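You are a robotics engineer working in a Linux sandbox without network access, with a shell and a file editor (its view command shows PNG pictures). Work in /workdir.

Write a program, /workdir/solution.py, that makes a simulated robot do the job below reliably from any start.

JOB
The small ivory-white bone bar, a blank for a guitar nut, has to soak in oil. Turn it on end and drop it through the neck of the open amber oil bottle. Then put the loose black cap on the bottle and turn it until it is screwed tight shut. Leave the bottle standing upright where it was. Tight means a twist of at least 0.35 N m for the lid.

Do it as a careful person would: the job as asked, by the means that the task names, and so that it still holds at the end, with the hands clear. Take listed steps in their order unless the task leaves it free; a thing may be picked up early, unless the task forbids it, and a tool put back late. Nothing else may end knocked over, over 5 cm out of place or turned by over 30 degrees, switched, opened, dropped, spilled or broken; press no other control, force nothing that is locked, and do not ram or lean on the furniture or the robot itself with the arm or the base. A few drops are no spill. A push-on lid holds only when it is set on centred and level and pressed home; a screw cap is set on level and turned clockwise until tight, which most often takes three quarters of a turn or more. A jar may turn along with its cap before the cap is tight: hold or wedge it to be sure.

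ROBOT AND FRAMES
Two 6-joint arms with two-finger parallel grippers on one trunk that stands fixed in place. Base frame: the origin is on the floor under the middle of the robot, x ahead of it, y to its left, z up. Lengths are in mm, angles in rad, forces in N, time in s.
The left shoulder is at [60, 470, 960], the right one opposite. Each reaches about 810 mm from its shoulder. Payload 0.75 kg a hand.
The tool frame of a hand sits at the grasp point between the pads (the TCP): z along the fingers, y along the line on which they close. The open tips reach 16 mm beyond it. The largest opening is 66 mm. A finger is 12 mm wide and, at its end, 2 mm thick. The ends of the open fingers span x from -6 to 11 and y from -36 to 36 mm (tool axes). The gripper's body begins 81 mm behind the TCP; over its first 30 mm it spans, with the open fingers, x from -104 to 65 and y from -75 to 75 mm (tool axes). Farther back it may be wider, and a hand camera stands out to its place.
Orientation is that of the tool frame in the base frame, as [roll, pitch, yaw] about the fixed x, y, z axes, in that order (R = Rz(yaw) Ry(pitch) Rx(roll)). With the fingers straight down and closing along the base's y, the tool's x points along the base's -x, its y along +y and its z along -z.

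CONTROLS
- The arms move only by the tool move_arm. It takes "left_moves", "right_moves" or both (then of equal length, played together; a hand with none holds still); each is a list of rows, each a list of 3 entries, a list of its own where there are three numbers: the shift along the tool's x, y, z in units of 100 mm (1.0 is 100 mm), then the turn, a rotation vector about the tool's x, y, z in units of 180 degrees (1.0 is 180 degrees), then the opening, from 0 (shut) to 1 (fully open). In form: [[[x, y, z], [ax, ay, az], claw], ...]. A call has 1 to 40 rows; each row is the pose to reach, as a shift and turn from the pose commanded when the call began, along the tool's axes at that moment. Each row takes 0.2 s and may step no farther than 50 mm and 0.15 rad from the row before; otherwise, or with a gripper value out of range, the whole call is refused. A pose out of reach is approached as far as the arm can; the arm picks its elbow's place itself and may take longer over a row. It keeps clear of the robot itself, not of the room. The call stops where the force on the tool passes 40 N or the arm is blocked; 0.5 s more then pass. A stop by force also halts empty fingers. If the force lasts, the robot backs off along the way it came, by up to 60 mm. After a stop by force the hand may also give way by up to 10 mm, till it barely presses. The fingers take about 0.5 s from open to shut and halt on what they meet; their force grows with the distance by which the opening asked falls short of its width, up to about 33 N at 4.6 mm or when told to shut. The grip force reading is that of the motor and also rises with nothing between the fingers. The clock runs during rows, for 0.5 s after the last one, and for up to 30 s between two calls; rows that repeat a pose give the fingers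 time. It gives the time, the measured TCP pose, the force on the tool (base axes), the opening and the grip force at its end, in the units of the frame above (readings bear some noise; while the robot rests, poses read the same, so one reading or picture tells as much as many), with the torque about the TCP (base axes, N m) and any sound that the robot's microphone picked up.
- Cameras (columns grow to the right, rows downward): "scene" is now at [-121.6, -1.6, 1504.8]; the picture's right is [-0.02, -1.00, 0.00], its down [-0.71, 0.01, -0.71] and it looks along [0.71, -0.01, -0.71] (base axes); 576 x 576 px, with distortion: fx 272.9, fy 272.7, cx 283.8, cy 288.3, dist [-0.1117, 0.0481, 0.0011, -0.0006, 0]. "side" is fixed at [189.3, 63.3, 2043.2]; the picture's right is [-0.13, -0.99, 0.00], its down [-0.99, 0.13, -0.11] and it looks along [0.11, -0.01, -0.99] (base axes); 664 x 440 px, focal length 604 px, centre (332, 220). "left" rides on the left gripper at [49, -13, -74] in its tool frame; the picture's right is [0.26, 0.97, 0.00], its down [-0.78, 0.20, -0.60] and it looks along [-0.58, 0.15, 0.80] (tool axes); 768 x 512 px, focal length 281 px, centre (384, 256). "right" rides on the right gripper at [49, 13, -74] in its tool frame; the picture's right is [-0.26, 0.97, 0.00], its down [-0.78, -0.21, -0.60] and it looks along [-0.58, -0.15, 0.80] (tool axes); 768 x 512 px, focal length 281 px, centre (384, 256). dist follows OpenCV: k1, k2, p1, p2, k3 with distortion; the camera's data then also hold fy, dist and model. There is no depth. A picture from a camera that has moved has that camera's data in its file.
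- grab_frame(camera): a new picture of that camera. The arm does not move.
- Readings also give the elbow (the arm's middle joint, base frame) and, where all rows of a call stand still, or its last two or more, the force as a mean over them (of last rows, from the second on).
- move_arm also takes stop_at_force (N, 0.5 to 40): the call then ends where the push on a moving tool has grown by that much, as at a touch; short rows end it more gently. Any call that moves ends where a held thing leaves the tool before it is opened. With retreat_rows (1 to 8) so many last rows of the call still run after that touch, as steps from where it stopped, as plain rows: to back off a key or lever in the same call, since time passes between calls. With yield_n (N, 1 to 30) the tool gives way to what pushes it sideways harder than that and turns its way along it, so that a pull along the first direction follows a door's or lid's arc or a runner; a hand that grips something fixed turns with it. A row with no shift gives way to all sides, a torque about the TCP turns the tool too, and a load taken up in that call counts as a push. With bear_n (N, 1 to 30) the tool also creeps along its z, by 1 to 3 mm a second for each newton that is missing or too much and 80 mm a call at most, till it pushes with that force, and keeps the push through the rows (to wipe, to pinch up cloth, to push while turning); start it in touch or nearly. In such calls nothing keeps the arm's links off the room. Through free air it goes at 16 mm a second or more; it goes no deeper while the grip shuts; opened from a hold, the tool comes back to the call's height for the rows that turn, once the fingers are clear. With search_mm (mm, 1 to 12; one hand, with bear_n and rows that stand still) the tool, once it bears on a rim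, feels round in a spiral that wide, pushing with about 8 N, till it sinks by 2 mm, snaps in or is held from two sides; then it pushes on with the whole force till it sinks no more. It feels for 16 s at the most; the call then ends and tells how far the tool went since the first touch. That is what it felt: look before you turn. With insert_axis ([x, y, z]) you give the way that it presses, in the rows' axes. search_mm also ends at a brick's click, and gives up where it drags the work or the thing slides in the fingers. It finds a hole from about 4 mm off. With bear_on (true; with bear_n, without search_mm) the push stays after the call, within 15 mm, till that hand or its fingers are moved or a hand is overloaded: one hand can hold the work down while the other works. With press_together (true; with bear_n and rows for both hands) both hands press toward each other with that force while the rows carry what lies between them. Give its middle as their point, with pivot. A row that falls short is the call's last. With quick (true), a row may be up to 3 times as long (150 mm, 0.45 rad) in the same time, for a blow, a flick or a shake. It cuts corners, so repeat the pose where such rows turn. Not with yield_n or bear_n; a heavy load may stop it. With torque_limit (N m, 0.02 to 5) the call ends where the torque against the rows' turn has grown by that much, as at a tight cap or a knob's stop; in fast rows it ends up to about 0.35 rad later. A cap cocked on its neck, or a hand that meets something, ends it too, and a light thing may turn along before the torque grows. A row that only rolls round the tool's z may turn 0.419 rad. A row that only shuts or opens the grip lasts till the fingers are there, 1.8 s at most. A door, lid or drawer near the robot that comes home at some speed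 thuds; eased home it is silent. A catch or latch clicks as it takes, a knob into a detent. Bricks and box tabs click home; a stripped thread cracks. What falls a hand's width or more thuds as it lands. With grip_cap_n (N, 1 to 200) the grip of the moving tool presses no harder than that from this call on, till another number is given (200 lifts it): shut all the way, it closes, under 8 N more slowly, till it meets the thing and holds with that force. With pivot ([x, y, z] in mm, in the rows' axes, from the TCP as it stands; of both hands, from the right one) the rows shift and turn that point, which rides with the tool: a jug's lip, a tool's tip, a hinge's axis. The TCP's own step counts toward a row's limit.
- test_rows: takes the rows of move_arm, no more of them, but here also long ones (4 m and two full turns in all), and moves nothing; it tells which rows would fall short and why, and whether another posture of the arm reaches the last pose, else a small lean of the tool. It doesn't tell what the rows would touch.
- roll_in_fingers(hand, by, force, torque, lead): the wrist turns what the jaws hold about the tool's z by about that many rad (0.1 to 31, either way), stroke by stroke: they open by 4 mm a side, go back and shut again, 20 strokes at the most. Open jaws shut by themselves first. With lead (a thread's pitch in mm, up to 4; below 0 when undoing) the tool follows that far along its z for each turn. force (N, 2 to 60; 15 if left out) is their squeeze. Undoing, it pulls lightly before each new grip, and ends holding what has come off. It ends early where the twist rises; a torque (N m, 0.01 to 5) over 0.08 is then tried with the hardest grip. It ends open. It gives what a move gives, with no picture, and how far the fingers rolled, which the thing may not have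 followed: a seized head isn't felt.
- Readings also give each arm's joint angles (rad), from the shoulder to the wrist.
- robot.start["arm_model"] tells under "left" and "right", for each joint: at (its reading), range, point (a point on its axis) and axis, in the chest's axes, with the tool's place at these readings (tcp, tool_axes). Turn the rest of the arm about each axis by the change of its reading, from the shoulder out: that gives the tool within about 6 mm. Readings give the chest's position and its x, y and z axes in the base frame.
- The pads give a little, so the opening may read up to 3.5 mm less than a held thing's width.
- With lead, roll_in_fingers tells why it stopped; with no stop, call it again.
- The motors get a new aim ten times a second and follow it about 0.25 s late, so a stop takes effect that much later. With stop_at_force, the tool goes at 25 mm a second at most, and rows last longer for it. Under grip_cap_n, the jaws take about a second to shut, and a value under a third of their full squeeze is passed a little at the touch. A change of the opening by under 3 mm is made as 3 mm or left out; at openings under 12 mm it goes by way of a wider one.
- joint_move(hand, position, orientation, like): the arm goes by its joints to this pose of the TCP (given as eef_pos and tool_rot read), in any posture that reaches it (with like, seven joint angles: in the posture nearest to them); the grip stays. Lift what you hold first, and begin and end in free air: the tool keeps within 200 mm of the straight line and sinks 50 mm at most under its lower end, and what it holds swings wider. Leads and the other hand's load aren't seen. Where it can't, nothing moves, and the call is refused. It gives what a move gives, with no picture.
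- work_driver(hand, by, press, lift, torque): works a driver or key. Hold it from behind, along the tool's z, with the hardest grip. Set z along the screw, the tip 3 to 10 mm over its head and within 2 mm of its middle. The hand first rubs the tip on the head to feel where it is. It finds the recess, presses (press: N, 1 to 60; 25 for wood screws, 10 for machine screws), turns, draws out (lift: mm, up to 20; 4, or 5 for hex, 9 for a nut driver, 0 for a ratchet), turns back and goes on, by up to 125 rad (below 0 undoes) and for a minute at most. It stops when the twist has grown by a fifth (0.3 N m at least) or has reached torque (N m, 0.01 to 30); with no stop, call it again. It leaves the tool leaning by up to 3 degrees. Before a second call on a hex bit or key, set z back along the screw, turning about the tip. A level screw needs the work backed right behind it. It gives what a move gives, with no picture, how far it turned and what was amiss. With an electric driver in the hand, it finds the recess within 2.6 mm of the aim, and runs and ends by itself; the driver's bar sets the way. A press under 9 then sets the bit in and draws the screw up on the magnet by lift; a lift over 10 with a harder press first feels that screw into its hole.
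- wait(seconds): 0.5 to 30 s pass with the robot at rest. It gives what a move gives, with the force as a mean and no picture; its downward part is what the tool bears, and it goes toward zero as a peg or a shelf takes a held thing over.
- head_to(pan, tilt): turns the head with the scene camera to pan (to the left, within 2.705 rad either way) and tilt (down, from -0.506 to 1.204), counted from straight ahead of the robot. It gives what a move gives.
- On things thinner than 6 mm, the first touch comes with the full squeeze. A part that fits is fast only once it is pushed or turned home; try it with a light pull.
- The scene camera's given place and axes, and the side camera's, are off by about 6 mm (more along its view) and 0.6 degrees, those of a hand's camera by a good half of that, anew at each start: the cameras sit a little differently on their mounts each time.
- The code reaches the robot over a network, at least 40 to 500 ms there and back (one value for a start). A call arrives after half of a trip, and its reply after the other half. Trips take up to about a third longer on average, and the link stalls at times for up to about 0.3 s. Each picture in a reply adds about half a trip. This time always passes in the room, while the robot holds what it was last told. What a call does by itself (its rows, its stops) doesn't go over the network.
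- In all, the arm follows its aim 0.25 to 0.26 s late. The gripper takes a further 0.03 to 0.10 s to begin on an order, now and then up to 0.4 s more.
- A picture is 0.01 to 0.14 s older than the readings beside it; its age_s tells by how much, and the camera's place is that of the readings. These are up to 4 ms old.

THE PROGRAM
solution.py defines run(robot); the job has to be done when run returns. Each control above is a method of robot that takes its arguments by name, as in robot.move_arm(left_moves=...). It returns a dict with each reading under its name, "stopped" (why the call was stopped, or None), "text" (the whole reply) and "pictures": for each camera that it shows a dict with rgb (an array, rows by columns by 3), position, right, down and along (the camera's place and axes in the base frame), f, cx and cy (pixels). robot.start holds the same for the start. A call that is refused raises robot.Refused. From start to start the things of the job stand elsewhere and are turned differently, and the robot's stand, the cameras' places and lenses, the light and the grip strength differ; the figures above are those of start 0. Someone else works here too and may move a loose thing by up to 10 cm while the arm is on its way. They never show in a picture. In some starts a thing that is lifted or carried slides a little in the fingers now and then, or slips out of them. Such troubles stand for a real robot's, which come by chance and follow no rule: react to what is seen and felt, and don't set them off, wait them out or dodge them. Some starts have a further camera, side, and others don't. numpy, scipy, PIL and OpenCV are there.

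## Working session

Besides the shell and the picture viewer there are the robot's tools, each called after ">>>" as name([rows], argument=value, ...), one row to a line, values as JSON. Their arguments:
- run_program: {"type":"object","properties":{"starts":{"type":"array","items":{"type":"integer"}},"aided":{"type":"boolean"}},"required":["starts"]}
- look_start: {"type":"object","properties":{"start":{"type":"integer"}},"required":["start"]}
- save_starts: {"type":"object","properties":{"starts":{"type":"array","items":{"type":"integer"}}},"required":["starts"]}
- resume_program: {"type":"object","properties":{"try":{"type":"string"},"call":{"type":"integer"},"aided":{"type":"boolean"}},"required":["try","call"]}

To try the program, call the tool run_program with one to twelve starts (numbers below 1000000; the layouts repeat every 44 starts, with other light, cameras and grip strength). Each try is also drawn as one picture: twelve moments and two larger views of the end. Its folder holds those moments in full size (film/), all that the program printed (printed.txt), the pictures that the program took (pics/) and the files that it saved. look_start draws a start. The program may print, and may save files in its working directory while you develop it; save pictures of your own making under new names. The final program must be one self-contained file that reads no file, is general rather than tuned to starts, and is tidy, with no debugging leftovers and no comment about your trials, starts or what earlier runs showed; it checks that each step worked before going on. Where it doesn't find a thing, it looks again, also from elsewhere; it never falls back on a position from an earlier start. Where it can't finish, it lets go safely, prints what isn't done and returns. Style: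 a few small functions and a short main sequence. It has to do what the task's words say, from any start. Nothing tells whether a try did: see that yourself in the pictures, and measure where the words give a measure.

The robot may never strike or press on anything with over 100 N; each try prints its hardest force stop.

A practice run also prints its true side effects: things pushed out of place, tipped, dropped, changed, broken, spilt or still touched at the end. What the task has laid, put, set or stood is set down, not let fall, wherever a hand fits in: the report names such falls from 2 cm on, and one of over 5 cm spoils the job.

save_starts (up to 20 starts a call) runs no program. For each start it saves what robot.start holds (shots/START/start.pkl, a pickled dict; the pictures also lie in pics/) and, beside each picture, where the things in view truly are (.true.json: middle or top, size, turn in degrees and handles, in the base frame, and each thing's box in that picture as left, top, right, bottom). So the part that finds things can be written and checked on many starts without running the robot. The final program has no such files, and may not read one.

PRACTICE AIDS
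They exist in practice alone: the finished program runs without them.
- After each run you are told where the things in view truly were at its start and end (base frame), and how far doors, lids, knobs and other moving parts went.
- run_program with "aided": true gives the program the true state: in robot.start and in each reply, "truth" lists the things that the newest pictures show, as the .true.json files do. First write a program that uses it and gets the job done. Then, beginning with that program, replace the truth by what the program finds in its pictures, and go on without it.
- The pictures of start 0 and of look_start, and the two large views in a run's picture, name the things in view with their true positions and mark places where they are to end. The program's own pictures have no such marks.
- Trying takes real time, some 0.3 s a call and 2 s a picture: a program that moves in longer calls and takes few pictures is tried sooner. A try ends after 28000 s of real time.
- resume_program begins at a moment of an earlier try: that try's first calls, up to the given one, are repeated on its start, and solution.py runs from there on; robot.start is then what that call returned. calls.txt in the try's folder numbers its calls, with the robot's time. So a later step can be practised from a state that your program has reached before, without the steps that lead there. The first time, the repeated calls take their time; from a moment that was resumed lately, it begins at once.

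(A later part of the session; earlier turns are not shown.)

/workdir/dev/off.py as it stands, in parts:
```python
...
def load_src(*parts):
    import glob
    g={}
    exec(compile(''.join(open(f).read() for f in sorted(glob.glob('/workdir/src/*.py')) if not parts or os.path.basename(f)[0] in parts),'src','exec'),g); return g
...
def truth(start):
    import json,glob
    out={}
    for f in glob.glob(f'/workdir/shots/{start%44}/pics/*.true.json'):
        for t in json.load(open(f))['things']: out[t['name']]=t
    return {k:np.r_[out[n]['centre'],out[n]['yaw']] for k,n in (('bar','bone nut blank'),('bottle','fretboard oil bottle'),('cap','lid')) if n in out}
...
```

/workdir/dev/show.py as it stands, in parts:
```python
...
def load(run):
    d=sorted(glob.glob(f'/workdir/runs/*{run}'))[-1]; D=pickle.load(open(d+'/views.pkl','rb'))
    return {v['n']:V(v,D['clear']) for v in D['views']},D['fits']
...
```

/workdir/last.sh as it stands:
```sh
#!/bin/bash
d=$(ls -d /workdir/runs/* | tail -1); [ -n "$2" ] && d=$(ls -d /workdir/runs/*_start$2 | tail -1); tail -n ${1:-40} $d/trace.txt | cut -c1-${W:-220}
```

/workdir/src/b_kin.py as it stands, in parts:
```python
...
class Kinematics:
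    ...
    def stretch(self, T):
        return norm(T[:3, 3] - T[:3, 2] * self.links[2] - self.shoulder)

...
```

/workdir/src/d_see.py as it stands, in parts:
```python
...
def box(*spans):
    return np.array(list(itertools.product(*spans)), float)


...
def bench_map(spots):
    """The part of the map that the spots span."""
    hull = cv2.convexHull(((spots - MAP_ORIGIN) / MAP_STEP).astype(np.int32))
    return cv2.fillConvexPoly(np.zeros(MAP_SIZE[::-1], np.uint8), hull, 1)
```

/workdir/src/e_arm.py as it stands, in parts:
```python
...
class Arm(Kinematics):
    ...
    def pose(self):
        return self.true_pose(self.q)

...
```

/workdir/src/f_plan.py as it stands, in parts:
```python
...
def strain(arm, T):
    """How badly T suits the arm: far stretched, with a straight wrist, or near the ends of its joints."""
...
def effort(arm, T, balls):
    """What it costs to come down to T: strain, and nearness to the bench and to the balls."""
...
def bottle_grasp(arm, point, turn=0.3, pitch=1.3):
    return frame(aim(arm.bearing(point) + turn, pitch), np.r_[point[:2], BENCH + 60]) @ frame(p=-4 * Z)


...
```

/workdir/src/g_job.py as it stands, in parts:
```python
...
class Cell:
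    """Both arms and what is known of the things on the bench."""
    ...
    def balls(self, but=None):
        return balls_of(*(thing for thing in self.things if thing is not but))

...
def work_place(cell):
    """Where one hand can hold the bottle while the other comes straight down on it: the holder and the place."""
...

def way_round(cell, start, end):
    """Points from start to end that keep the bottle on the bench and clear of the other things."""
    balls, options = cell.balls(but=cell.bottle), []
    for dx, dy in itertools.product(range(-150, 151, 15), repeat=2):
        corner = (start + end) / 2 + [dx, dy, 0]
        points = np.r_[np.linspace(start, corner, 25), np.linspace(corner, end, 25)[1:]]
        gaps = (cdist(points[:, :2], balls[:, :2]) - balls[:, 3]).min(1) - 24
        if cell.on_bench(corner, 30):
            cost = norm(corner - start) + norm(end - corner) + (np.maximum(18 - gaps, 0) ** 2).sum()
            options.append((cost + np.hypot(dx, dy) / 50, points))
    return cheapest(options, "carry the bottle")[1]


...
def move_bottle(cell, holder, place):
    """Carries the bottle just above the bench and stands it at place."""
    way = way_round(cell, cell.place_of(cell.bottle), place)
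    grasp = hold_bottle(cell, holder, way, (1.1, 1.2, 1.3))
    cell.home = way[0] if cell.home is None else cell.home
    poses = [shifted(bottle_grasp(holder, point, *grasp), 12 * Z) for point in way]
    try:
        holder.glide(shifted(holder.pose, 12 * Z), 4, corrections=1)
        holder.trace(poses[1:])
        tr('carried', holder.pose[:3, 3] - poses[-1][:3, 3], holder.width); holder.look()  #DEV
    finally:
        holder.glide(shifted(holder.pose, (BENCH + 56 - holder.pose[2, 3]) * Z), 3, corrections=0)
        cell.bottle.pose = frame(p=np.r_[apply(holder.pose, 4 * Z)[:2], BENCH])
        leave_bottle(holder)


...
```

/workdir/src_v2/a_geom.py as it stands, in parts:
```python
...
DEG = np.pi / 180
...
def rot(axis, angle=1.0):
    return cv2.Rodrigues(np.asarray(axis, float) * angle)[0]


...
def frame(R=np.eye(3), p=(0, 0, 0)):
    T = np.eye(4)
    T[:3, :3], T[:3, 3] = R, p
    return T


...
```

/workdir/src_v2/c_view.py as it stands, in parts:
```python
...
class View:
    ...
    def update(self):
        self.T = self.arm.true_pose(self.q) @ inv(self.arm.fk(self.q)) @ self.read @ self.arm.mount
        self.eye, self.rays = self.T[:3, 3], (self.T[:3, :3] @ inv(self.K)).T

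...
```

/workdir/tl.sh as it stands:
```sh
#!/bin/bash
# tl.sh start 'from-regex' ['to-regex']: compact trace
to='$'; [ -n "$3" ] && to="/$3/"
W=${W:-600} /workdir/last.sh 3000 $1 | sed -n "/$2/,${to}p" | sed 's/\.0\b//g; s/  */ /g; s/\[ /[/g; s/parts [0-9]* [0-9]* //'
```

```bash
cd /workdir; cat > t8.py <<'E'
import sys; sys.path.insert(0,'dev')
from off import *
g=load_src(); globals().update({k:v for k,v in g.items() if k[0]!='_'})
np.set_printoptions(precision=0,suppress=True,linewidth=200)
class R: pass
for s in (25,29,18,24):
    r=R(); r.start=pickle.load(open(f'shots/{s}/start.pkl','rb')); c=Cell(r); T=truth(s)
    cap=T['cap'][:2] if 'cap' in T else (540,-80) if s==28 else (460,-70)
    c.bottle.pose=frame(p=np.r_[T['bottle'][:2],900]); c.cap.pose=frame(p=np.r_[cap,900]); c.bar.pose=frame(rot(Z,T['bar'][3]*DEG),np.r_[T['bar'][:2],900])
    ys=(cap[1]-210,cap[1]+350) if cap[0]<500 else (-430,cap[1]+210)
    c.bench=bench_map(box((252,748),ys))
    h,p=work_place(c); print(s,T,h.name,p)
    if s in (25,29):
      way=way_round(c,c.bottle.pose[:3,3],p); balls=c.balls(but=c.bottle); print(way[::6,:2].T)
      for pitch in (1.1,1.3):
        for turn in (-.4,.2,.4): print(pitch,turn,np.array([effort(h,bottle_grasp(h,pt,turn,pitch),balls) for pt in way[::6]]),np.array([h.stretch(bottle_grasp(h,pt,turn,pitch)) for pt in way[::6]]))
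E
python3 t8.py
```

```text
25 {'bar': array([ 417.,  115.,  904., -104.]), 'bottle': array([ 499.,  -65.,  964., -118.])} right [300. 150. 900.]
[[499. 497. 494. 492. 490. 442. 395. 347. 300.]
 [-65.  -1.  64. 128. 192. 182. 171. 161. 150.]]
1.1 -0.4 [ 2.  2.  7. 22. inf inf 17.  8.  3.] [446. 488. 534. 582. 633. 600. 568. 539. 511.]
1.1 0.2 [ 4.  5.  6. 16. inf inf 12.  7.  5.] [431. 474. 520. 569. 620. 586. 554. 525. 497.]
1.1 0.4 [ 2.  2.  7. 22. inf inf 17.  8.  3.] [446. 488. 534. 582. 633. 600. 568. 539. 511.]
1.3 -0.4 [ 3.  5.  8. 22. inf 24. 13.  6.  3.] [427. 470. 516. 565. 616. 582. 551. 521. 493.]
1.3 0.2 [ 4. inf 15. 15. inf 26. 10.  5.  4.] [411. 454. 500. 550. 601. 567. 535. 505. 477.]
1.3 0.4 [ 3. inf 14. 17. inf 28. 17.  6.  3.] [427. 470. 516. 565. 616. 582. 551. 521. 493.]
29 {'bar': array([504.,  44., 904.,  90.]), 'bottle': array([573.,  64., 964., 120.])} left [ 300. -150.  900.]
[[ 573.  554.  535.  516.  496.  447.  398.  349.  300.]
 [  64.   15.  -34.  -84. -133. -137. -142. -146. -150.]]
1.1 -0.4 [ 2.  4.  8. 14. inf 16.  9.  5.  3.] [501. 518. 538. 562. 589. 565. 544. 526. 511.]
1.1 0.2 [ 5.  5.  7. 10. 19. 11.  7.  6.  5.] [486. 504. 524. 548. 575. 551. 530. 512. 497.]
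1.1 0.4 [ 2.  4.  8. 14. inf 16.  9.  5.  3.] [501. 518. 538. 562. 589. 565. 544. 526. 511.]
1.3 -0.4 [ 3.  4. 16. 18. 35. 23.  7.  5.  3.] [483. 500. 520. 544. 571. 548. 526. 508. 493.]
1.3 0.2 [ 4.  6.  5. 10. 32.  9.  5.  4.  4.] [467. 484. 505. 529. 556. 532. 511. 492. 477.]
1.3 0.4 [ 5.  4.  6. 15. 29. 12.  7.  5.  3.] [483. 500. 520. 544. 571. 548. 526. 508. 493.]
18 {'bar': array([337.,  78., 904., 179.]), 'bottle': array([ 542., -112.,  964.,  105.]), 'cap': array([ 460., -170.,  908.,  -90.])} right [435. 135. 900.]
24 {'bar': array([398., 127., 904.,  81.]), 'bottle': array([610., 127., 964.,  96.]), 'cap': array([460.,  80., 908., -90.])} left [300. -75. 900.]
```

```bash
cd /workdir; python3 - <<'E'
def sub(f,a,b,n=1):
    s=open(f).read(); assert s.count(a)>=1,(f,a); s=s.replace(a,b) if n==0 else s.replace(a,b,n); open(f,'w').write(s)
f='src/g_job.py'
sub(f,'def way_round(cell, start, end):','def way_round(cell, holder, start, end):')
sub(f,'options.append((cost + np.hypot(dx, dy) / 50, points))','options.append((cost + np.hypot(dx, dy) / 50 + 8 * strain(holder, bottle_grasp(holder, corner)), points))')
sub(f,'way_round(cell, cell.place_of','way_round(cell, holder, cell.place_of')
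sub('t5.py','way_round(c,','way_round(c,h,')
E
python3 t5.py | grep -E '^(25|29|18|24|28|35) '; ./mk.sh c; grep -n "^def tr" dev/off.py dev/shim.py
```

```text
18 r [435 135] -2 t2 p11 j5<19 j6>25 wd434 bar l 1 p34 s0 wd434 j-7,4 cap r 21 p56 s0 wd390 j1,6
24 l [300 -75] -8 t-3 p11 j5<17 j6>37 wd487 bar l 2 p34 s0 wd435 j-8,6 cap l 8 p40 s0 wd441 j-4,9
25 r [300 150] -8 t-3 p11 j5<17 j6>37 wd437 bar l 1 p34 s0 wd467 j-10,10 cap l 1 p48 s0 wd527 j-9,10
28 l [ 300 -150] -4 t2 p13 j5<23 j6>30 wd528 bar r 1 p34 s17 wd312 j-10,10 cap r 1 p40 s0 wd498 j-7,10
29 l [ 300 -150] 7 t1 p11 j5<15 j6>12 wd483 bar l 11 p34 s17 wd524 j-3,6 cap r 0 p24 s0 wd503 j-3,12
35 l [ 300 -150] -7 t2 p13 j5<23 j6>32 wd511 bar r 1 p34 s0 wd479 j-10,10 cap r 0 p8 s0 wd498 j-1,14
dev/off.py:25:def truth(start):
dev/shim.py:7:def tr(*a): print(*a, file=TR, flush=True)
```

>>> run_program(starts=[12,20], aided=true)

```text
start 12: the program ran to its end; ended at 434 s after 198 calls; force stops 0; side effects: none; picture: runs/022_start12/film.png
truly, at the start (base frame, mm): bone nut blank middle [523.0, 75.0, 904.0], turned -46.0 degrees; fretboard oil bottle middle [567.0, 154.0, 964.0], turned -129.0 degrees; fret spacing card middle [399.0, 348.0, 902.0], turned -152.0 degrees; lid middle [460.0, -70.0, 908.0], turned -90.0 degrees
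truly, at the end (base frame, mm): bone nut blank middle [523.0, 75.0, 904.0], turned -46.0 degrees; fretboard oil bottle middle [567.0, 154.0, 964.0], turned -129.0 degrees; mahogany offcut middle [310.0, 538.0, 933.0], turned -135.0 degrees; blue pencil middle [446.0, 457.0, 906.0], turned -162.0 degrees; fret spacing card middle [399.0, 348.0, 902.0], turned -152.0 degrees; inner handscrew handle middle [495.0, 507.0, 927.0], turned to -0.0 degrees (shut 0.0, open 360.0); blue masking tape roll middle [551.0, 422.0, 971.0], turned -90.0 degrees; wooden handscrew clamp middle [533.0, 464.0, 925.0], turned -153.0 degrees; spiral notepad middle [491.0, 565.0, 905.0], turned -156.0 degrees; loose ebony fretboard middle [481.0, 652.0, 912.0], turned -177.0 degrees; handscrew jaw middle [569.0, 426.0, 925.0], turned to -0.0 degrees (shut -12.0, open 38.0); green bench mat middle [466.0, 667.0, 901.0], turned -90.0 degrees; outer handscrew handle middle [577.0, 345.0, 926.0], turned to -0.0 degrees (shut 0.0, open 360.0); small glue bottle middle [492.0, 694.0, 911.0], turned -178.0 degrees; guitar neck middle [344.0, 836.0, 976.0], turned 18.0 degrees; black eraser middle [583.0, 704.0, 914.0], turned -84.0 degrees
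truly, parts that move: inner handscrew handle turns from 0 (shut) to 360 (open) degrees: -0 at the start, -0 to -0 on the way, -0 at the end; handscrew jaw turns from -12 (shut) to 38 (open) degrees: -0 at the start, -0 to -0 on the way, -0 at the end; outer handscrew handle turns from 0 (shut) to 360 (open) degrees: -0 at the start, -0 to -0 on the way, -0 at the end; blue bar clamp pad slides from 0 (shut) to 25 (open) mm: -0 at the start, -0 to -0 on the way, -0 at the end; blue bar clamp jaw slides from 0 (shut) to 420 (open) mm: 0 at the start, 0 to 0 on the way, 0 at the end; blue bar clamp handle turns from 0 (shut) to 360 (open) degrees: -0 at the start, -0 to -0 on the way, -0 at the end
Could not drop the bar into the bottle: the bottle is no longer where it was.
Could not drop the bar into the bottle: the bottle is no longer where it was.
Could not drop the bar into the bottle: the bottle is no longer where it was.
Could not drop the bar into the bottle: the bottle is no longer where it was.
Not done: drop the bar into the bottle, put the cap on, screw the cap tight, stand the bottle back.

start 20: the program ran to its end; ended at 648 s after 379 calls; force stops 0; side effects: none; picture: runs/022_start20/film.png
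truly, at the start (base frame, mm): bone nut blank middle [596.0, -218.0, 904.0], turned 119.0 degrees; fretboard oil bottle middle [382.0, -132.0, 964.0], turned 124.0 degrees; outer handscrew handle middle [423.0, -495.0, 926.0], turned to -0.0 degrees (shut 0.0, open 360.0); blue masking tape roll middle [449.0, -572.0, 971.0], turned 90.0 degrees; handscrew jaw middle [431.0, -576.0, 925.0], turned to -0.0 degrees (shut -12.0, open 38.0); lid middle [540.0, -80.0, 908.0], turned 90.0 degrees
truly, at the end (base frame, mm): bone nut blank middle [381.0, -133.0, 926.0], turned 144.0 degrees; fretboard oil bottle middle [383.0, -133.0, 964.0], turned 124.0 degrees; blue masking tape roll middle [449.0, -572.0, 971.0], turned 90.0 degrees; outer handscrew handle middle [423.0, -495.0, 926.0], turned to -0.0 degrees (shut 0.0, open 360.0); handscrew jaw middle [431.0, -576.0, 925.0], turned to -0.0 degrees (shut -12.0, open 38.0); wooden handscrew clamp middle [467.0, -614.0, 925.0], turned 27.0 degrees; inner handscrew handle middle [505.0, -657.0, 927.0], turned to -0.0 degrees (shut 0.0, open 360.0); steel hook rule middle [375.0, -745.0, 907.0], turned -20.0 degrees; lid middle [383.0, -133.0, 1024.0], turned -175.0 degrees; blue pencil middle [554.0, -607.0, 906.0], turned 18.0 degrees; fret spacing card middle [601.0, -498.0, 902.0], turned 28.0 degrees; spiral notepad middle [509.0, -715.0, 905.0], turned 24.0 degrees
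truly, parts that move: outer handscrew handle turns from 0 (shut) to 360 (open) degrees: -0 at the start, -0 to -0 on the way, -0 at the end; handscrew jaw turns from -12 (shut) to 38 (open) degrees: -0 at the start, -0 to -0 on the way, -0 at the end; inner handscrew handle turns from 0 (shut) to 360 (open) degrees: -0 at the start, -0 to -0 on the way, -0 at the end
Could not drop the bar into the bottle: the bar is not in the fingers.
Could not drop the bar into the bottle: the bar is no longer where it was.
Could not stand the bottle back: something is in the left hand's way.
Done.
```

```bash
cd /workdir; W=200 ./tl.sh 12 . FAILED; echo; W=230 ./tl.sh 20 . | grep -vE "travel .*q\[0?\.? ?-0.3 1.6|joint_move|settle \[[0-9]+, " | awk '/FAILED/{print; skip=1; next} /work place/{skip=0} !skip' | sed 's/blank \[[^]]*\] y[-0-9]* t[0-9]* //' | head -150
```

```text
#2(2) 6s l travel [300. 472. 1159.] q[0. -0.3 1.6 0. 1.9 0. ] err [-0.3 1.9 1.2]
bottle [559.5 155.4 900. ]
bar [515.4 76.2 900. ]
cap [452.8 -69. 900. ]
work place left [300. -150. 900.]
#6(3) 20s l travel [474. 210. 1126.] q[0.6 -0. 1.6 0. 0.7 -2.8] err [-0.1 0.8 0.5]
 truth #8 blank [523, 75, 904] y-46 t0 bottle [567, 154, 964] y-129 t0 lid [460, -70, 908] y-90 t0
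 settle [8] [559.4 155.6 900. ] moved [-0.1 0.2 0. ] 0.0deg score 0.75
#12(4) 36s l travel [505. 169. 983.] q[0.7 0.2 2. -2. 0.5 2.2] err [-0.9 -0.7 1.8]
 truth #14 blank [523, 75, 904] y-46 t0 bottle [567, 154, 964] y-129 t0 lid [460, -70, 908] y-90 t0
 truth #15 blank [523, 75, 904] y-46 t0 bottle [567, 154, 964] y-129 t0 lid [460, -70, 908] y-90 t0
 truth #16 blank [523, 75, 904] y-46 t0 bottle [567, 154, 964] y-129 t0 lid [460, -70, 908] y-90 t0
 settle [16] [560.8 154. 900. ] moved [1.4 -1.5 0. ] 0.0deg score 0.18
FAILED the bottle is no longer where it was
#18(1) 42s l grip 66 -> 65.9 0.0N
#19(1) 44s l glide [460. 181.8 999. ] err [0.8 -0.6 -1.2] 0.2deg wd345 F[12. -10. -4.]
#22(3) 53s l travel [292. 473. 1155.] q[0. -0.3 1.6 0. 1.9 0. ] err [0.6 0.2 -2.3]
#25(2) 60s l travel [561. 236. 1116.] q[0.4 0.1 1.4 -0. 0.7 2.8] err [-1.4 0.6 -0.9]
 truth #27 blank [523, 75, 904] y-46 t0 bottle [567, 154, 964] y-129 t0 lid [460, -70, 908] y-90 t0
#28(1) 65s l travel [458. 43. 1118.] q[0.8 0.3 1.3 0. 0.7 2.8] err [-1.4 0.2 -0.9]
 truth #30 blank [523, 75, 904] y-46 t0 bottle [567, 154, 964] y-129 t0 lid [460, -70, 908] y-90 t0
#31(1) 69s l travel [289. -37. 1120.] q[1.2 0.1 1.4 0. 0.7 2.8] err [1.6 -1.3 -0.6]
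 truth #33 blank [523, 75, 904] y-46 t0 bottle [567, 154, 964] y-129 t0 lid [460, -70, 908] y-90 t0
#34(1) 74s l travel [311. 114. 1120.] q[1. -0.3 1.9 0. 0.6 2.8] err [0.1 -0.9 0.8]
 truth #36 blank [523, 75, 904] y-46 t0 bottle [567, 154, 964] y-129 t0 lid [460, -70, 908] y-90 t0
#38(2) 80s l travel [531. 74. 1130.] q[0.7 0.3 1.3 -0. 0.4 2.8] err [0. 1.1 -1.9]
 truth #40 blank [523, 75, 904] y-46 t0 bottle [567, 154, 964] y-129 t0 lid [460, -70, 908] y-90 t0
 truth #41 blank [523, 75, 904] y-46 t0 bottle [567, 154, 964] y-129 t0 lid [460, -70, 908] y-90 t0
#43(2) 89s l travel [294. 473. 1157.] q[0. -0.3 1.6 0. 1.9 0. ] err [2.6 -0.2 -0.2]
#46(2) 97s r travel [561. -230. 1126.] q[0.4 0.1 1.4 -0. 0.7 2.8] err [-0.8 -1.6 5.1]
 truth #48 blank [523, 75, 904] y-46 t0 bottle [567, 154, 964] y-129 t0 lid [460, -70, 908] y-90 t0
#49(1) 101s r travel [455. -38. 1124.] q[0.8 0.3 1.3 0. 0.7 2.8] err [-0.6 -2.1 4. ]
 truth #51 blank [523, 75, 904] y-46 t0 bottle [567, 154, 964] y-129 t0 lid [460, -70, 908] y-90 t0
#52(1) 105s r travel [283. 42. 1123.] q[1.2 0.1 1.4 0. 0.7 2.8] err [1.3 0.6 2.9]
 truth #54 blank [523, 75, 904] y-46 t0 bottle [567, 154, 964] y-129 t0 lid [460, -70, 908] y-90 t0
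#55(1) 110s r travel [306. -109. 1125.] q[1. -0.3 1.9 0. 0.6 2.8] err [-1.4 0.5 4.5]
 truth #57 blank [523, 75, 904] y-46 t0 bottle [567, 154, 964] y-129 t0 lid [460, -70, 908] y-90 t0
#59(2) 116s r travel [527. -66. 1139.] q[0.7 0.3 1.3 0. 0.4 2.8] err [-0.3 -0.4 5.4]
 truth #61 blank [523, 75, 904] y-46 t0 bottle [567, 154, 964] y-129 t0 lid [460, -70, 908] y-90 t0
#63(2) 125s r travel [295. -470. 1163.] q[0. -0.3 1.6 0. 1.9 0. ] err [1.6 1.5 2.3]
 settle [27, 30, 33, 36, 41, 48, 51, 54, 57, 61] [559.7 155.5 900. ] moved [1.7 1.8 0. ] 0.0deg score 0.95
 settle [27, 30, 33, 36, 41, 48, 51, 54, 57, 61] [515.4 76.2 900. ] moved [-0.2 0.2 0. ] 0.3deg score 0.97
 settle [27, 30, 33, 36, 41, 48, 51, 54, 57, 61] [453.1 -69. 900. ] moved [-0.1 1.4 0. ] 0.0deg score 0.99
work place left [300. -150. 900.]
#67(3) 151s l travel [474. 209. 1127.] q[0.6 -0. 1.6 0. 0.7 -2.8] err [-0.3 -0.1 1.7]
 truth #69 blank [523, 75, 904] y-46 t0 bottle [567, 154, 964] y-129 t0 lid [460, -70, 908] y-90 t0
 settle [69] [559.4 155.8 900. ] moved [-0.3 0.3 0. ] 0.0deg score 0.75
#73(4) 167s l travel [507. 170. 983.] q[0.7 0.2 2. -2. 0.5 2.2] err [0.4 0.2 2.1]
 truth #75 blank [523, 75, 904] y-46 t0 bottle [567, 154, 964] y-129 t0 lid [460, -70, 908] y-90 t0
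 settle [75] [560.3 153.9 900. ] moved [0.9 -1.8 0. ] 0.0deg score 0.18
FAILED the bottle is no longer where it was
#77(1) 172s l grip 66 -> 65.9 0.0N
#78(1) 174s l glide [461.3 182.7 999.4] err [1.5 -0.5 -1.1] 0.3deg wd345 F[12. -10. -4.]
#80(2) 181s l travel [292. 473. 1154.] q[0. -0.3 1.6 0. 1.9 0. ] err [0.9 0.2 -3. ]
#83(2) 189s l travel [561. 237. 1115.] q[0.4 0.1 1.4 -0. 0.7 2.8] err [-1.7 1.4 -1.4]
 truth #85 blank [523, 75, 904] y-46 t0 bottle [567, 154, 964] y-129 t0 lid [460, -70, 908] y-90 t0
#86(1) 193s l travel [458. 45. 1117.] q[0.8 0.3 1.3 0. 0.7 2.8] err [-0.9 1.8 -1.6]
 truth #88 blank [523, 75, 904] y-46 t0 bottle [567, 154, 964] y-129 t0 lid [460, -70, 908] y-90 t0
#89(1) 197s l travel [287. -36. 1121.] q[1.2 0.1 1.4 0. 0.7 2.8] err [0.4 -0.2 -0.3]
 truth #91 blank [523, 75, 904] y-46 t0 bottle [567, 154, 964] y-129 t0 lid [460, -70, 908] y-90 t0
#92(1) 202s l travel [311. 114. 1120.] q[1. -0.3 1.9 0. 0.6 2.8] err [0. -1. 1.]
 truth #94 blank [523, 75, 904] y-46 t0 bottle [567, 154, 964] y-129 t0 lid [460, -70, 908] y-90 t0
 truth #95 blank [523, 75, 904] y-46 t0 bottle [567, 154, 964] y-129 t0 lid [460, -70, 908] y-90 t0
#97(2) 208s l travel [530. 75. 1130.] q[0.7 0.3 1.3 -0. 0.4 2.8] err [-1.2 1.9 -1.2]
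 truth #99 blank [523, 75, 904] y-46 t0 bottle [567, 154, 964] y-129 t0 lid [460, -70, 908] y-90 t0
 truth #100 blank [523, 75, 904] y-46 t0 bottle [567, 154, 964] y-129 t0 lid [460, -70, 908] y-90 t0
#102(2) 218s l travel [294. 473. 1157.] q[0. -0.3 1.6 0. 1.9 0. ] err [2.1 0.1 -0.4]
#105(2) 225s r travel [560. -229. 1120.] q[0.4 0.1 1.4 -0. 0.7 2.8] err [-1.1 -0.6 -0.5]
 truth #107 blank [523, 75, 904] y-46 t0 bottle [567, 154, 964] y-129 t0 lid [460, -70, 908] y-90 t0
#108(1) 230s r travel [455. -38. 1118.] q[0.8 0.3 1.3 0. 0.7 2.8] err [-0.6 -1.4 -2.3]
 truth #110 blank [523, 75, 904] y-46 t0 bottle [567, 154, 964] y-129 t0 lid [460, -70, 908] y-90 t0
#111(1) 234s r travel [283. 41. 1120.] q[1.2 0.1 1.4 0. 0.7 2.8] err [0.9 -0.3 -0.2]
 truth #113 blank [523, 75, 904] y-46 t0 bottle [567, 154, 964] y-129 t0 lid [460, -70, 908] y-90 t0
#114(1) 239s r travel [308. -108. 1121.] q[1. -0.3 1.9 0. 0.6 2.8] err [0.2 1.7 1. ]
 truth #116 blank [523, 75, 904] y-46 t0 bottle [567, 154, 964] y-129 t0 lid [460, -70, 908] y-90 t0
#117(1) 243s r travel [526. -66. 1133.] q[0.7 0.3 1.3 0. 0.4 2.8] err [-1.6 -0.5 -1.4]
 truth #119 blank [523, 75, 904] y-46 t0 bottle [567, 154, 964] y-129 t0 lid [460, -70, 908] y-90 t0
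#121(2) 252s r travel [296. -471. 1160.] q[0. -0.3 1.6 0. 1.9 0. ] err [2.7 0.8 -0.7]
 settle [85, 88, 91, 95, 100, 107, 110, 113, 116, 119] [559.9 155.3 900. ] moved [1.9 1.7 0. ] 0.0deg score 0.94
 settle [85, 88, 91, 95, 100, 107, 110, 113, 116, 119] [515.7 75.9 900. ] moved [0.1 -0.1 0. ] 0.6deg score 0.97
 settle [85, 88, 91, 95, 100, 107, 110, 113, 116, 119] [453.2 -68.8 900. ] moved [0. 1.6 0. ] 0.0deg score 0.98
work place left [300. -150. 900.]
#125(3) 276s l travel [475. 209. 1127.] q[0.6 -0. 1.6 0. 0.7 -2.8] err [-0.1 0.6 1.4]
 truth #127 blank [523, 75, 904] y-46 t0 bottle [567, 154, 964] y-129 t0 lid [460, -70, 908] y-90 t0
 settle [127] [559.2 155.6 900. ] moved [-0.7 0.3 0. ] 0.0deg score 0.76
#131(4) 292s l travel [505. 170. 981.] q[0.7 0.2 2. -2. 0.5 2.2] err [-0.7 -0.2 -0. ]
 truth #133 blank [523, 75, 904] y-46 t0 bottle [567, 154, 964] y-129 t0 lid [460, -70, 908] y-90 t0
 truth #134 blank [523, 75, 904] y-46 t0 bottle [567, 154, 964] y-129 t0 lid [460, -70, 908] y-90 t0
 truth #135 blank [523, 75, 904] y-46 t0 bottle [567, 154, 964] y-129 t0 lid [460, -70, 908] y-90 t0
 settle [135] [561.2 153.9 900. ] moved [2. -1.7 0. ] 0.0deg score 0.21
FAILED the bottle is no longer where it was
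#137(1) 299s l grip 66 -> 65.9 0.1N
#138(1) 300s l glide [460.7 181.8 998.7] err [1.3 -1.3 -0.5] 0.2deg wd345 F[12. -10. -5.]
#140(2) 308s l travel [293. 473. 1155.] q[0. -0.3 1.6 0. 1.9 0. ] err [1.2 -0.1 -2.1]
#143(2) 316s l travel [561. 236. 1115.] q[0.4 0.1 1.4 -0. 0.7 2.8] err [-1.3 1.2 -1.3]
 truth #145 blank [523, 75, 904] y-46 t0 bottle [567, 154, 964] y-129 t0 lid [460, -70, 908] y-90 t0
#147(2) 321s l travel [458. 43. 1116.] q[0.8 0.3 1.3 0. 0.7 2.8] err [-1.7 0.5 -2.1]
 truth #149 blank [523, 75, 904] y-46 t0 bottle [567, 154, 964] y-129 t0 lid [460, -70, 908] y-90 t0
#150(1) 325s l travel [287. -35. 1121.] q[1.2 0.1 1.4 0. 0.7 2.8] err [-0.5 -0. -0.1]
 truth #152 blank [523, 75, 904] y-46 t0 bottle [567, 154, 964] y-129 t0 lid [460, -70, 908] y-90 t0
#153(1) 330s l travel [311. 116. 1120.] q[1. -0.3 1.9 0. 0.6 2.8] err [0.1 0.2 1.4]
 truth #155 blank [523, 75, 904] y-46 t0 bottle [567, 154, 964] y-129 t0 lid [460, -70, 908] y-90 t0
#156(1) 335s l travel [530. 73. 1129.] q[0.7 0.3 1.3 -0. 0.4 2.8] err [-1.5 0.4 -3. ]
 truth #158 blank [523, 75, 904] y-46 t0 bottle [567, 154, 964] y-129 t0 lid [460, -70, 908] y-90 t0
#160(2) 344s l travel [294. 473. 1158.] q[0. -0.3 1.6 0. 1.9 0. ] err [2.4 -0.1 0.2]
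#163(2) 352s r travel [561. -230. 1119.] q[0.4 0.1 1.4 -0. 0.7 2.8] err [-0.6 -1. -1.4]
 truth #165 blank [523, 75, 904] y-46 t0 bottle [567, 154, 964] y-129 t0 lid [460, -70, 908] y-90 t0
#166(1) 356s r travel [455. -38. 1119.] q[0.8 0.3 1.3 0. 0.7 2.8] err [-0.5 -1.4 -1.2]
 truth #168 blank [523, 75, 904] y-46 t0 bottle [567, 154, 964] y-129 t0 lid [460, -70, 908] y-90 t0
#169(1) 360s r travel [283. 41. 1120.] q[1.2 0.1 1.4 0. 0.7 2.8] err [0.8 0.3 -0.7]
 truth #171 blank [523, 75, 904] y-46 t0 bottle [567, 154, 964] y-129 t0 lid [460, -70, 908] y-90 t0
#172(1) 365s r travel [307. -109. 1120.] q[1. -0.3 1.9 0. 0.6 2.8] err [-0.7 1.1 -0. ]
 truth #174 blank [523, 75, 904] y-46 t0 bottle [567, 154, 964] y-129 t0 lid [460, -70, 908] y-90 t0
#175(1) 370s r travel [527. -65. 1133.] q[0.7 0.3 1.3 0. 0.4 2.8] err [-0.7 -0.1 -1. ]
 truth #177 blank [523, 75, 904] y-46 t0 bottle [567, 154, 964] y-129 t0 lid [460, -70, 908] y-90 t0
#179(2) 379s r travel [294. -471. 1160.] q[0. -0.3 1.6 0. 1.9 0. ] err [1.3 1.2 -0.7]
 settle [145, 149, 152, 155, 158, 165, 168, 171, 174, 177] [559.7 155.6 900. ] moved [1.7 2. 0. ] 0.0deg score 0.95
 settle [145, 149, 152, 155, 158, 165, 168, 171, 174, 177] [515.4 76. 900. ] moved [-0.2 0. 0. ] 0.9deg score 0.95
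 settle [145, 149, 152, 155, 158, 165, 168, 171, 174, 177] [453.1 -68.8 900. ] moved [-0.1 1.6 0. ] 0.0deg score 0.99
work place left [300. -150. 900.]
#183(3) 402s l travel [475. 210. 1128.] q[0.6 -0. 1.6 0. 0.7 -2.8] err [-0.2 0.4 2.1]
 truth #185 blank [523, 75, 904] y-46 t0 bottle [567, 154, 964] y-129 t0 lid [460, -70, 908] y-90 t0
 settle [185] [559.8 155.3 900. ] moved [0.1 -0.3 0. ] 0.0deg score 0.76
#189(4) 418s l travel [506. 170. 982.] q[0.7 0.2 2. -2. 0.5 2.2] err [-0.7 0.7 1. ]
 truth #191 blank [523, 75, 904] y-46 t0 bottle [567, 154, 964] y-129 t0 lid [460, -70, 908] y-90 t0
 truth #192 blank [523, 75, 904] y-46 t0 bottle [567, 154, 964] y-129 t0 lid [460, -70, 908] y-90 t0
 settle [192] [561.3 153.8 900. ] moved [1.5 -1.5 0. ] 0.0deg score 0.20
FAILED the bottle is no longer where it was
#194(1) 424s l grip 66 -> 65.9 0.0N
#195(1) 426s l glide [461. 182. 999.] err [0.7 -1. -0.6] 0.2deg wd346 F[12. -10. -4.]
#197(2) 433s l travel [292. 473. 1155.] q[0. -0.3 1.6 0. 1.9 0. ] err [0.8 0.4 -2.4]

bottle [384. -133.6 900. ]
bar [597.8 -219.7 900. ]
cap [541.8 -81.5 900. ]
work place left [315. -150. 900.]
#6(4) 16s l travel [323. -21. 1123.] q[1.1 0.1 1.6 0. 0.3 -2.8] err [-0.8 -0.1 3.4]
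 truth #8 bottle [382, -132, 964] y124 t0 lid [540, -80, 908] y90 t0
 settle [8] [383.9 -132.8 900. ] moved [-0.1 0.8 0. ] 0.0deg score 0.78
#11(3) 26s l travel [369. -79. 979.] q[1. 0.5 1.7 2.3 0.4 -2.5] err [1.2 -0.2 3.6]
 truth #13 bottle [382, -132, 964] y124 t0 lid [540, -80, 908] y90 t0
 settle [13] [383.3 -131.3 900. ] moved [-0.5 1.5 0. ] 0.0deg score 0.41
#17(4) 31s l glide [382.6 -129.1 961.1] err [-0.7 0. -0.2] 0.4deg wd496 F[9. -17. -7.]
#18(1) 34s l grip 0 -> 45.8 32.2N
#20(2) 36s l glide [382. -128.4 973.6] err [0.5 0.3 -0.5] 0.2deg wd497 F[2. -4. -8.]
carried [0.8 0.1 4.1] 45.8
 truth #25 bottle [314, -149, 981] y118 t0 lid [540, -80, 908] y90 t0
#26(1) 51s l glide [315. -146. 956.] err [-0.7 -1.1 5.4] 1.0deg wd481 F[1. -0. 4.]
#28(1) 54s l grip 66 -> 65.6 0.1N
#29(1) 56s l glide [304.7 -94.6 974.5] err [0.9 -1.1 4.5] 0.8deg wd433 F[8. -16. -6.]
pick bar right pitch 42
#36(2) 72s r travel [587. -206. 956.] q[0.7 0.6 1.1 -0.7 1.1 1.4] err [0.2 1.6 -0.4]
 truth #38 bottle [314, -152, 964] y118 t0 lid [540, -80, 908] y90 t0
 settle [38] [597.8 -219.4 900. ] moved [0. 0.3 0. ] 0.0deg score 0.94
#40(2) 76s r glide [586.9 -207.1 925.9] err [-0.9 -1. -3.9] 0.5deg wd533 F[-17. -14. -1.]
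#43(3) 78s r glide [586.9 -207.1 915.9] err [0.9 -0.2 2.4] 0.6deg wd531 F[-8. -5. 10.]
#44(1) 81s r grip 0 -> 0 25.7N
FAILED the bar is not in the fingers
work place left [315. -150. 900.]
pick bar right pitch 42
#92(2) 167s r travel [608. -222. 955.] q[0.4 0.5 1.5 -0. 0.5 0.1] err [-1.4 -2. -0.6]
 truth #94 bottle [314, -152, 964] y118 t0 lid [540, -80, 908] y90 t0
 settle [94] [621.6 -216.7 900. ] moved [-6. -4. 0.] 4.1deg score 0.07
 truth #96 bottle [314, -152, 964] y118 t0 lid [540, -80, 908] y90 t0
 settle [96] [622.3 -216.5 900. ] moved [-5.3 -3.9 0. ] 8.9deg score 0.07
FAILED the bar is no longer where it was
work place left [315. -150. 900.]
pick bar right pitch 42
#146(2) 250s r travel [647. -271. 957.] q[0.3 0.5 1.3 0.1 0.6 -0.1] err [-1.8 1. 1.4]
 truth #148 bottle [314, -152, 964] y118 t0 lid [540, -80, 908] y90 t0
 settle [148] [666.4 -264.6 900. ] moved [-0.8 -0.1 0. ] 0.6deg score 0.96
#150(2) 254s r glide [648.4 -272.1 925.9] err [0.4 -1.5 -1.7] 0.2deg wd501 F[-3. 1. 4.]
#153(3) 257s r glide [648.4 -272.1 915.9] err [1.2 -0.8 1.9] 0.6deg wd499 F[10. 1. 11.]
#154(1) 260s r grip 0 -> 4 33.2N
#155(1) 262s r glide [648.4 -272.1 955.9] err [-3.1 0.3 -6.6] 0.5deg wd508 F[-1. -2. -8.]
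#159(4) 273s r travel [302. -161. 1092.] q[1.1 -0.3 2. -0.6 0.8 -2.2] err [-1.8 -0.7 -1.9]
#163(4) 284s l travel [268. -41. 1100.] q[1.2 0.1 1.7 0. 0.3 -2.8] err [-1.9 -0.1 2. ]
 truth #165 bottle [314, -152, 964] y118 t0 lid [540, -80, 908] y90 t0
 settle [165] [316.4 -152.7 900. ] moved [0.3 0.4 0. ] 0.0deg score 0.81
 settle [165] [309.1 -156.9 1082. ] moved [-0.9 -0.5 -2.1] 0.3deg score 0.77
 settle [165] [309.1 -156.9 1082. ] moved [-0.9 -0.5 -2.2] 26.2deg score 0.77
 settle [165] [309. -157. 1081.9] moved [-1. -0.6 -2.2] 25.2deg score 0.77
bar in hand [0.9 -0. -2.1] [0. 0.3 -0. ]
#169(4) 289s r glide [305.3 -159.1 1080.2] err [0.1 -0. -1.6] 0.7deg wd367 F[-1. 1. -8.]
 truth #171 bottle [314, -152, 964] y118 t0 lid [540, -80, 908] y90 t0
 settle [171] [316. -152.7 900. ] moved [-0.4 0. 0. ] 0.0deg score 0.83
 settle [171] [312.6 -155.1 1071.1] moved [-0.5 -0.3 0.8] 0.0deg score 0.78
 settle [171] [312.5 -155.1 1071.1] moved [-0.6 -0.3 0.7] 25.9deg score 0.78
 settle [171] [312.6 -155.1 1071.1] moved [-0.5 -0.3 0.7] 25.9deg score 0.78
bar in hand [0.6 0. 0.7] [0. 0.1 -0. ]
#172(1) 293s r glide [305.5 -158.8 1055.5] err [0.3 0.9 0.5] 0.5deg wd351 F[-2. 1. 7.]
 truth #174 bottle [314, -152, 964] y118 t0 lid [540, -80, 908] y90 t0
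 settle [174] [312.3 -154.1 1046.6] moved [-1.1 -0.7 -1.2] 2.5deg score 0.62
 settle [174] [311.9 -154.3 1037.8] moved [-1.5 -0.8 -10. ] 27.5deg score 0.62
 settle [174] [309.7 -155.6 1055. ] moved [-3.7 -2.1 7.2] 16.6deg score 0.60
BAR AT [-0.5 -0.7 -15.7]
#176(1) 298s r grip 25 -> 24.6 0.1N
#177(1) 299s r glide [306. -158.4 1089.9] err [0.2 -1.1 -4.7] 0.7deg wd377 F[1. 1. -9.]
work place left [315. -150. 900.]
pick cap right pitch 40
#186(4) 324s r travel [540. -86. 954.] q[0.7 0.5 1.3 0. 0.6 0. ] err [1. -1.5 -5.2]
 truth #188 bottle [314, -152, 964] y118 t0 lid [540, -80, 908] y90 t0
 settle [188] [542.4 -81.7 900. ] moved [0.4 -0.2 0. ] 0.0deg score 0.96
#190(2) 327s r glide [539. -84.3 929.1] err [1. -0.8 -5. ] 0.2deg wd502 F[17. 12. -2.]
#192(2) 329s r glide [539. -84.3 919.1] err [-0. -0. -0.8] 0.4deg wd499 F[4. 3. -6.]
#193(1) 333s r grip 0 -> 26.4 32.5N
#194(1) 334s r glide [539. -84.3 959.1] err [-2.1 -0.3 -9.7] 0.9deg wd510 F[1. 0. -9.]
 truth #196 bottle [314, -152, 964] y118 t0 lid [538, -80, 940] y90 t1
 settle [196] [540.1 -82.1 931.6] moved [-0. -0. -0.2] 0.0deg score 0.67
#199(3) 341s r travel [311. -157. 1067.] q[1. -0.2 1.9 -0.4 0.9 0.8] err [-0.9 -2.2 -1.9]
#200(1) 342s r glide [312.3 -154.9 1068.9] err [-0.8 -1.5 -2.6] 0.5deg wd389 F[-4. -10. -5.]
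 truth #202 bottle [314, -152, 964] y118 t0 lid [313, -153, 1055] y81 t1
 settle [202] [317. -152.9 900. ] moved [1. -0.2 0. ] 0.0deg score 0.96
 settle [202] [315.2 -154.1 1047.5] moved [-0. -0. -0.1] 0.0deg score 0.45
#205(3) 346s r glide [313.3 -155.1 1050.9] err [-0. -1.3 -1.6] 0.3deg wd378 F[-4. -10. -4.]
#206(1) 348s r glide [313.3 -155.1 1036.9] err [2.5 3.9 10.9] 1.9deg wd369 F[2. 4. 18.]
 truth #208 bottle [315, -149, 964] y118 t2 lid [317, -147, 1037] y82 t2
 settle [208] [320. -148.4 1028.8] moved [0. 0. -0.2] 0.0deg score 0.45
PECK 0 [2.5 4.1 0.9] depth -0.6
#211(3) 352s r glide [312.8 -154.6 1050.9] err [-0.2 0.8 1.6] 0.5deg wd378 F[2. 7. 0.]
#212(1) 354s r glide [312.8 -154.6 1036.9] err [2.2 2.8 10.5] 1.2deg wd369 F[3. 7. 17.]
 truth #214 bottle [315, -151, 964] y119 t1 lid [316, -148, 1036] y81 t1
 settle [214] [318.9 -149.5 1028.5] moved [0. 0. 0.] 0.0deg score 0.48
PECK 1 [2.1 2.7 0.4] depth -0.5
#215(1) 357s r glide [313.3 -155.9 1050.9] err [-0.4 0.6 -0.4] 0.3deg wd377 F[-0. 1. -9.]
#216(1) 359s r glide [313.3 -155.9 1036.9] err [-0.7 1.6 4.3] 0.6deg wd368 F[0. 1. 7.]
 truth #218 bottle [315, -151, 964] y119 t0 lid [315, -151, 1029] y81 t0
 settle [218] [317.1 -152. 1021. ] moved [-0. 0. -0.3] 0.0deg score 0.56
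PECK 2 [0. 1.6 -6.6] depth 6.1
#220(1) 363s r grip 45 -> 45.3 0.1N
#221(1) 364s r glide [311.8 -153.9 1079.5] err [0.7 -1.3 -1. ] 0.9deg wd398 F[2. 0. -9.]
work place left [315. -150. 900.]
#228(4) 383s l travel [267. -35. 1120.] q[1.2 0. 1.7 0. 0.3 -2.8] err [-1.1 -0.1 0.3]
 truth #230 bottle [315, -151, 964] y119 t0 lid [315, -151, 1026] y81 t0
 settle [230] [316.7 -153.5 900. ] moved [-0.3 -0.7 0. ] 0.0deg score 0.91
#234(4) 393s l travel [305. -98. 974.] q[1.1 0.5 1.8 2.5 0.5 -2.6] err [-0.4 -1.2 1.2]
 truth #236 bottle [315, -151, 964] y119 t0 lid [315, -151, 1026] y81 t0
 settle [236] [316.4 -152.2 900. ] moved [-0.2 1.3 0. ] 0.0deg score 0.35
#238(2) 397s l glide [315.9 -149.7 960.9] err [0.2 -0.3 -0.5] 0.2deg wd483 F[-7. 17. 4.]
#239(1) 401s l grip 0 -> 45.8 32.5N
#240(1) 402s l glide [316.4 -150.8 954.7] err [0.2 -0.7 6. ] 0.9deg wd484 F[-1. 5. 8.]
#243(3) 410s r travel [316. -154. 1068.] q[0.9 0.2 1.3 0. 1.7 -1.8] err [-1. -0.5 0.2]
 truth #245 bottle [315, -153, 964] y119 t0 lid [315, -152, 1027] y81 t0
 settle [245] [317.4 -153.7 900. ] moved [0.8 -0.2 0. ] 0.0deg score 0.63
#249(4) 416s r glide [317.4 -153.7 1036. ] err [0.1 -0. -0.3] 0.2deg wd492 F[11. 12. 5.]
#250(1) 419s r grip 0 -> 26.2 32.1N
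 #251 move_arm {'torque_limit': 0.3} | right joints allow a turn about the tool's z of: [2.967, -2.967]
stroke 1.792508657485108 [315.8 -154.9 1034.7] [316.6 -151.5 960.7]
#252(1) 424s r grip 40 -> 40 0.1N
#254(1) 430s r grip 0 -> 26.2 31.4N
 #255 move_arm {'torque_limit': 0.3} | right joints allow a turn about the tool's z of: [2.967, -2.967]
stroke 1.7917639420380147 [315.8 -155.4 1034.9] [316.6 -151.5 960.7]
#256(1) 436s r grip 40 -> 40.3 0.1N
#258(1) 441s r grip 0 -> 26.4 32.2N
 #259 move_arm {'torque_limit': 0.3} | right joints allow a turn about the tool's z of: [3.84, -2.094] stopped in row 10 (right hand): the torque grew by the amount asked; the commanded pose is now the measured one
stroke 0.8951510680629571 [315.8 -155.4 1036. ] [316.6 -151.5 960.7]
#260(1) 446s r grip 40 -> 40.5 0.0N
#262(1) 451s r grip 0 -> 26.4 32.4N
TWISTS [0, 0, 0.46, 0.61, 0.6] [0.04, 0.15, -0.42]
#266(1) 457s r grip 40 -> 39.8 0.1N
 truth #268 bottle [312, -155, 964] y118 t0 lid [312, -155, 1024] y179 t0
#269(1) 460s r glide [316.1 -155.6 1075.8] err [-0.2 0.2 3.2] 0.5deg wd514 F[-8. -8. -9.]
#276(1) 473s l grip 66 -> 65.8 0.0N
#277(1) 474s l glide [304. -100.9 972.1] err [-1.2 -3.1 15.3] 1.8deg wd435 F[6. -16. -7.]
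#281(4) 484s l travel [265. -33. 1135.] q[1.2 0. 1.7 0. 0.3 -2.8] err [-3.4 2.9 14.9]
 truth #283 bottle [314, -155, 964] y119 t0 lid [314, -155, 1024] y179 t0
 settle [283] [316.2 -155.1 900. ] moved [-1.2 -1.4 0. ] 0.0deg score 0.85
#286(3) 493s l travel [306. -99. 986.] q[1.1 0.5 1.7 2.4 0.4 -2.5] err [1. -0.1 10.7]
 truth #288 bottle [314, -155, 964] y119 t0 lid [314, -155, 1024] y179 t0
 settle [288] [315.9 -154.6 900. ] moved [-0.2 0.5 0. ] 0.0deg score 0.59
#289(1) 496s l glide [315.3 -151.3 961.1] err [-1.9 -1.9 16.4] 1.6deg wd488 F[-6. 16. 2.]
FAILED something is in the left hand's way
```

```bash
cd /workdir; python3 dev/show.py 022_start12 3 330 16 16:70 75:70; cp pics/m.png pics/m1.png; W=200 ./tl.sh 20 'FAILED the bar is not' 'pick bar' | grep -E 'settle'; W=200 ./tl.sh 20 'FAILED the bar is no l' 'pick bar' | grep -E 'settle' ; python3 -c "
import sys; sys.path.insert(0,'dev')
from show import *
v,f=load('022_start20'); print([(n,v[n].name[0]) for n in v if n<150])"
```

```text
 settle [55, 58, 62, 65, 68, 75, 78, 81, 84, 87] [316.2 -153.1 900. ] moved [-1. -1.1 0. ] 0.0deg score 0.82
 settle [55, 58, 62, 65, 68, 75, 78, 81, 84, 87] [627.6 -212.6 900. ] moved [0.8 0.2 0. ] 0.6deg score 0.95
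 settle [55, 58, 62, 65, 68, 75, 78, 81, 84, 87] [541.8 -81.4 900. ] moved [0.6 -1.4 0. ] 0.0deg score 0.96
 settle [106, 110, 113, 116, 119, 126, 129, 132, 136, 140] [316.1 -153.1 900. ] moved [-1.1 -1.1 0. ] 0.0deg score 0.83
 settle [106, 110, 113, 116, 119, 126, 129, 132, 136, 140] [667.2 -264.5 900. ] moved [1.2 0.3 0. ] 0.3deg score 0.89
 settle [106, 110, 113, 116, 119, 126, 129, 132, 136, 140] [542. -81.4 900. ] moved [0.8 -1.4 0. ] 0.0deg score 0.96
[(8, 'l'), (13, 'l'), (25, 'l'), (38, 'r'), (55, 'l'), (58, 'l'), (62, 'l'), (65, 'l'), (68, 'l'), (75, 'r'), (78, 'r'), (81, 'r'), (84, 'r'), (87, 'r'), (94, 'r'), (96, 'r'), (106, 'l'), (110, 'l'), (113, 'l'), (116, 'l'), (119, 'l'), (126, 'r'), (129, 'r'), (132, 'r'), (136, 'r'), (140, 'r'), (148, 'r')]
```

View /workdir/pics/m1.png

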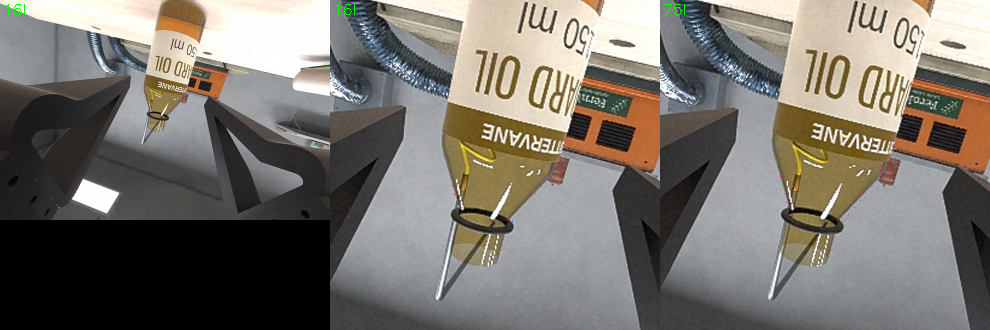

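```bash
cd /workdir; cat x2.py | head -20; cat > solution.py <<'E'
import numpy as np, cv2
def run(robot):
    ims=[]
    def snap(t):
        o=robot.grab_frame(camera='right'); im=o['pictures']['right']['rgb'][130:330,270:470]
        im=cv2.resize(im,(330,330),interpolation=cv2.INTER_CUBIC); cv2.putText(im,t,(2,14),0,.5,(0,255,0)); ims.append(im)
    snap('open')
    for w in (24,18,14,10,6,0):
        o=robot.move_arm(right_moves=[[[0,0,0],[0,0,0],w/66]]*3)
        print(w,o['right_gripper_width'],o['right_gripper_force'],o['right_eef_pos'],o['right_wrist_force'])
        if w!=24: snap('%d %.1f'%(w,o['right_gripper_width']))
    cv2.imwrite('/workdir/pics/m.png',np.vstack([np.hstack(ims[:3]),np.hstack(ims[3:])])[...,::-1])
E
```

```text
import numpy as np
def run(robot):
    f=open('trace.txt','w')
    def show(tag,o,pic=True):
        t=''
        if pic:
            T={x['name'].split()[-1]:x for x in robot.grab_frame(camera='right')['truth']}
            t=' '.join(f"{k} {T[k]['centre']} y{T[k]['yaw']} t{T[k]['tilt']}" for k in ('bottle','lid') if k in T)
        print(tag,'j7',o['right_joint angles'][6],'Tr',o['right_wrist_torque'][2],'Tl',o['left_wrist_torque'][2],'z',o['right_eef_pos'][2],o['left_eef_pos'][2],o['right_gripper_width'],t,o['stopped'] or '',[l for l in o['text'].split('\n') if 'ound' in l],file=f,flush=True)
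    def roll(a,n,op,hold=0,**k): return robot.move_arm(right_moves=[[[0,0,0],[0,0,a*min(i+1,n)/n/np.pi],op] for i in range(n+hold)],**k)
    s=1.43
    o=robot.move_arm(left_moves=[[[.3*np.sin(s)*i/4,0,.3*np.cos(s)*i/4],[0,0,0],0] for i in range(1,5)]); show('press',o)
    show('open',roll(0,4,.6)); show('back',roll(-1.2,6,.6,2))
    for k in range(3):
        show('shut',roll(0,5,0))
        o=roll(2.0,20,0,3,torque_limit=0.25); show('turn',o)
        if o['stopped']: break
        show('open',roll(0,4,.6)); show('back',roll(-2.0,6,.6,2))
    for k in range(14): show('more',roll(0.04,2,0,3))
    show('wait',robot.wait(seconds=2))
```

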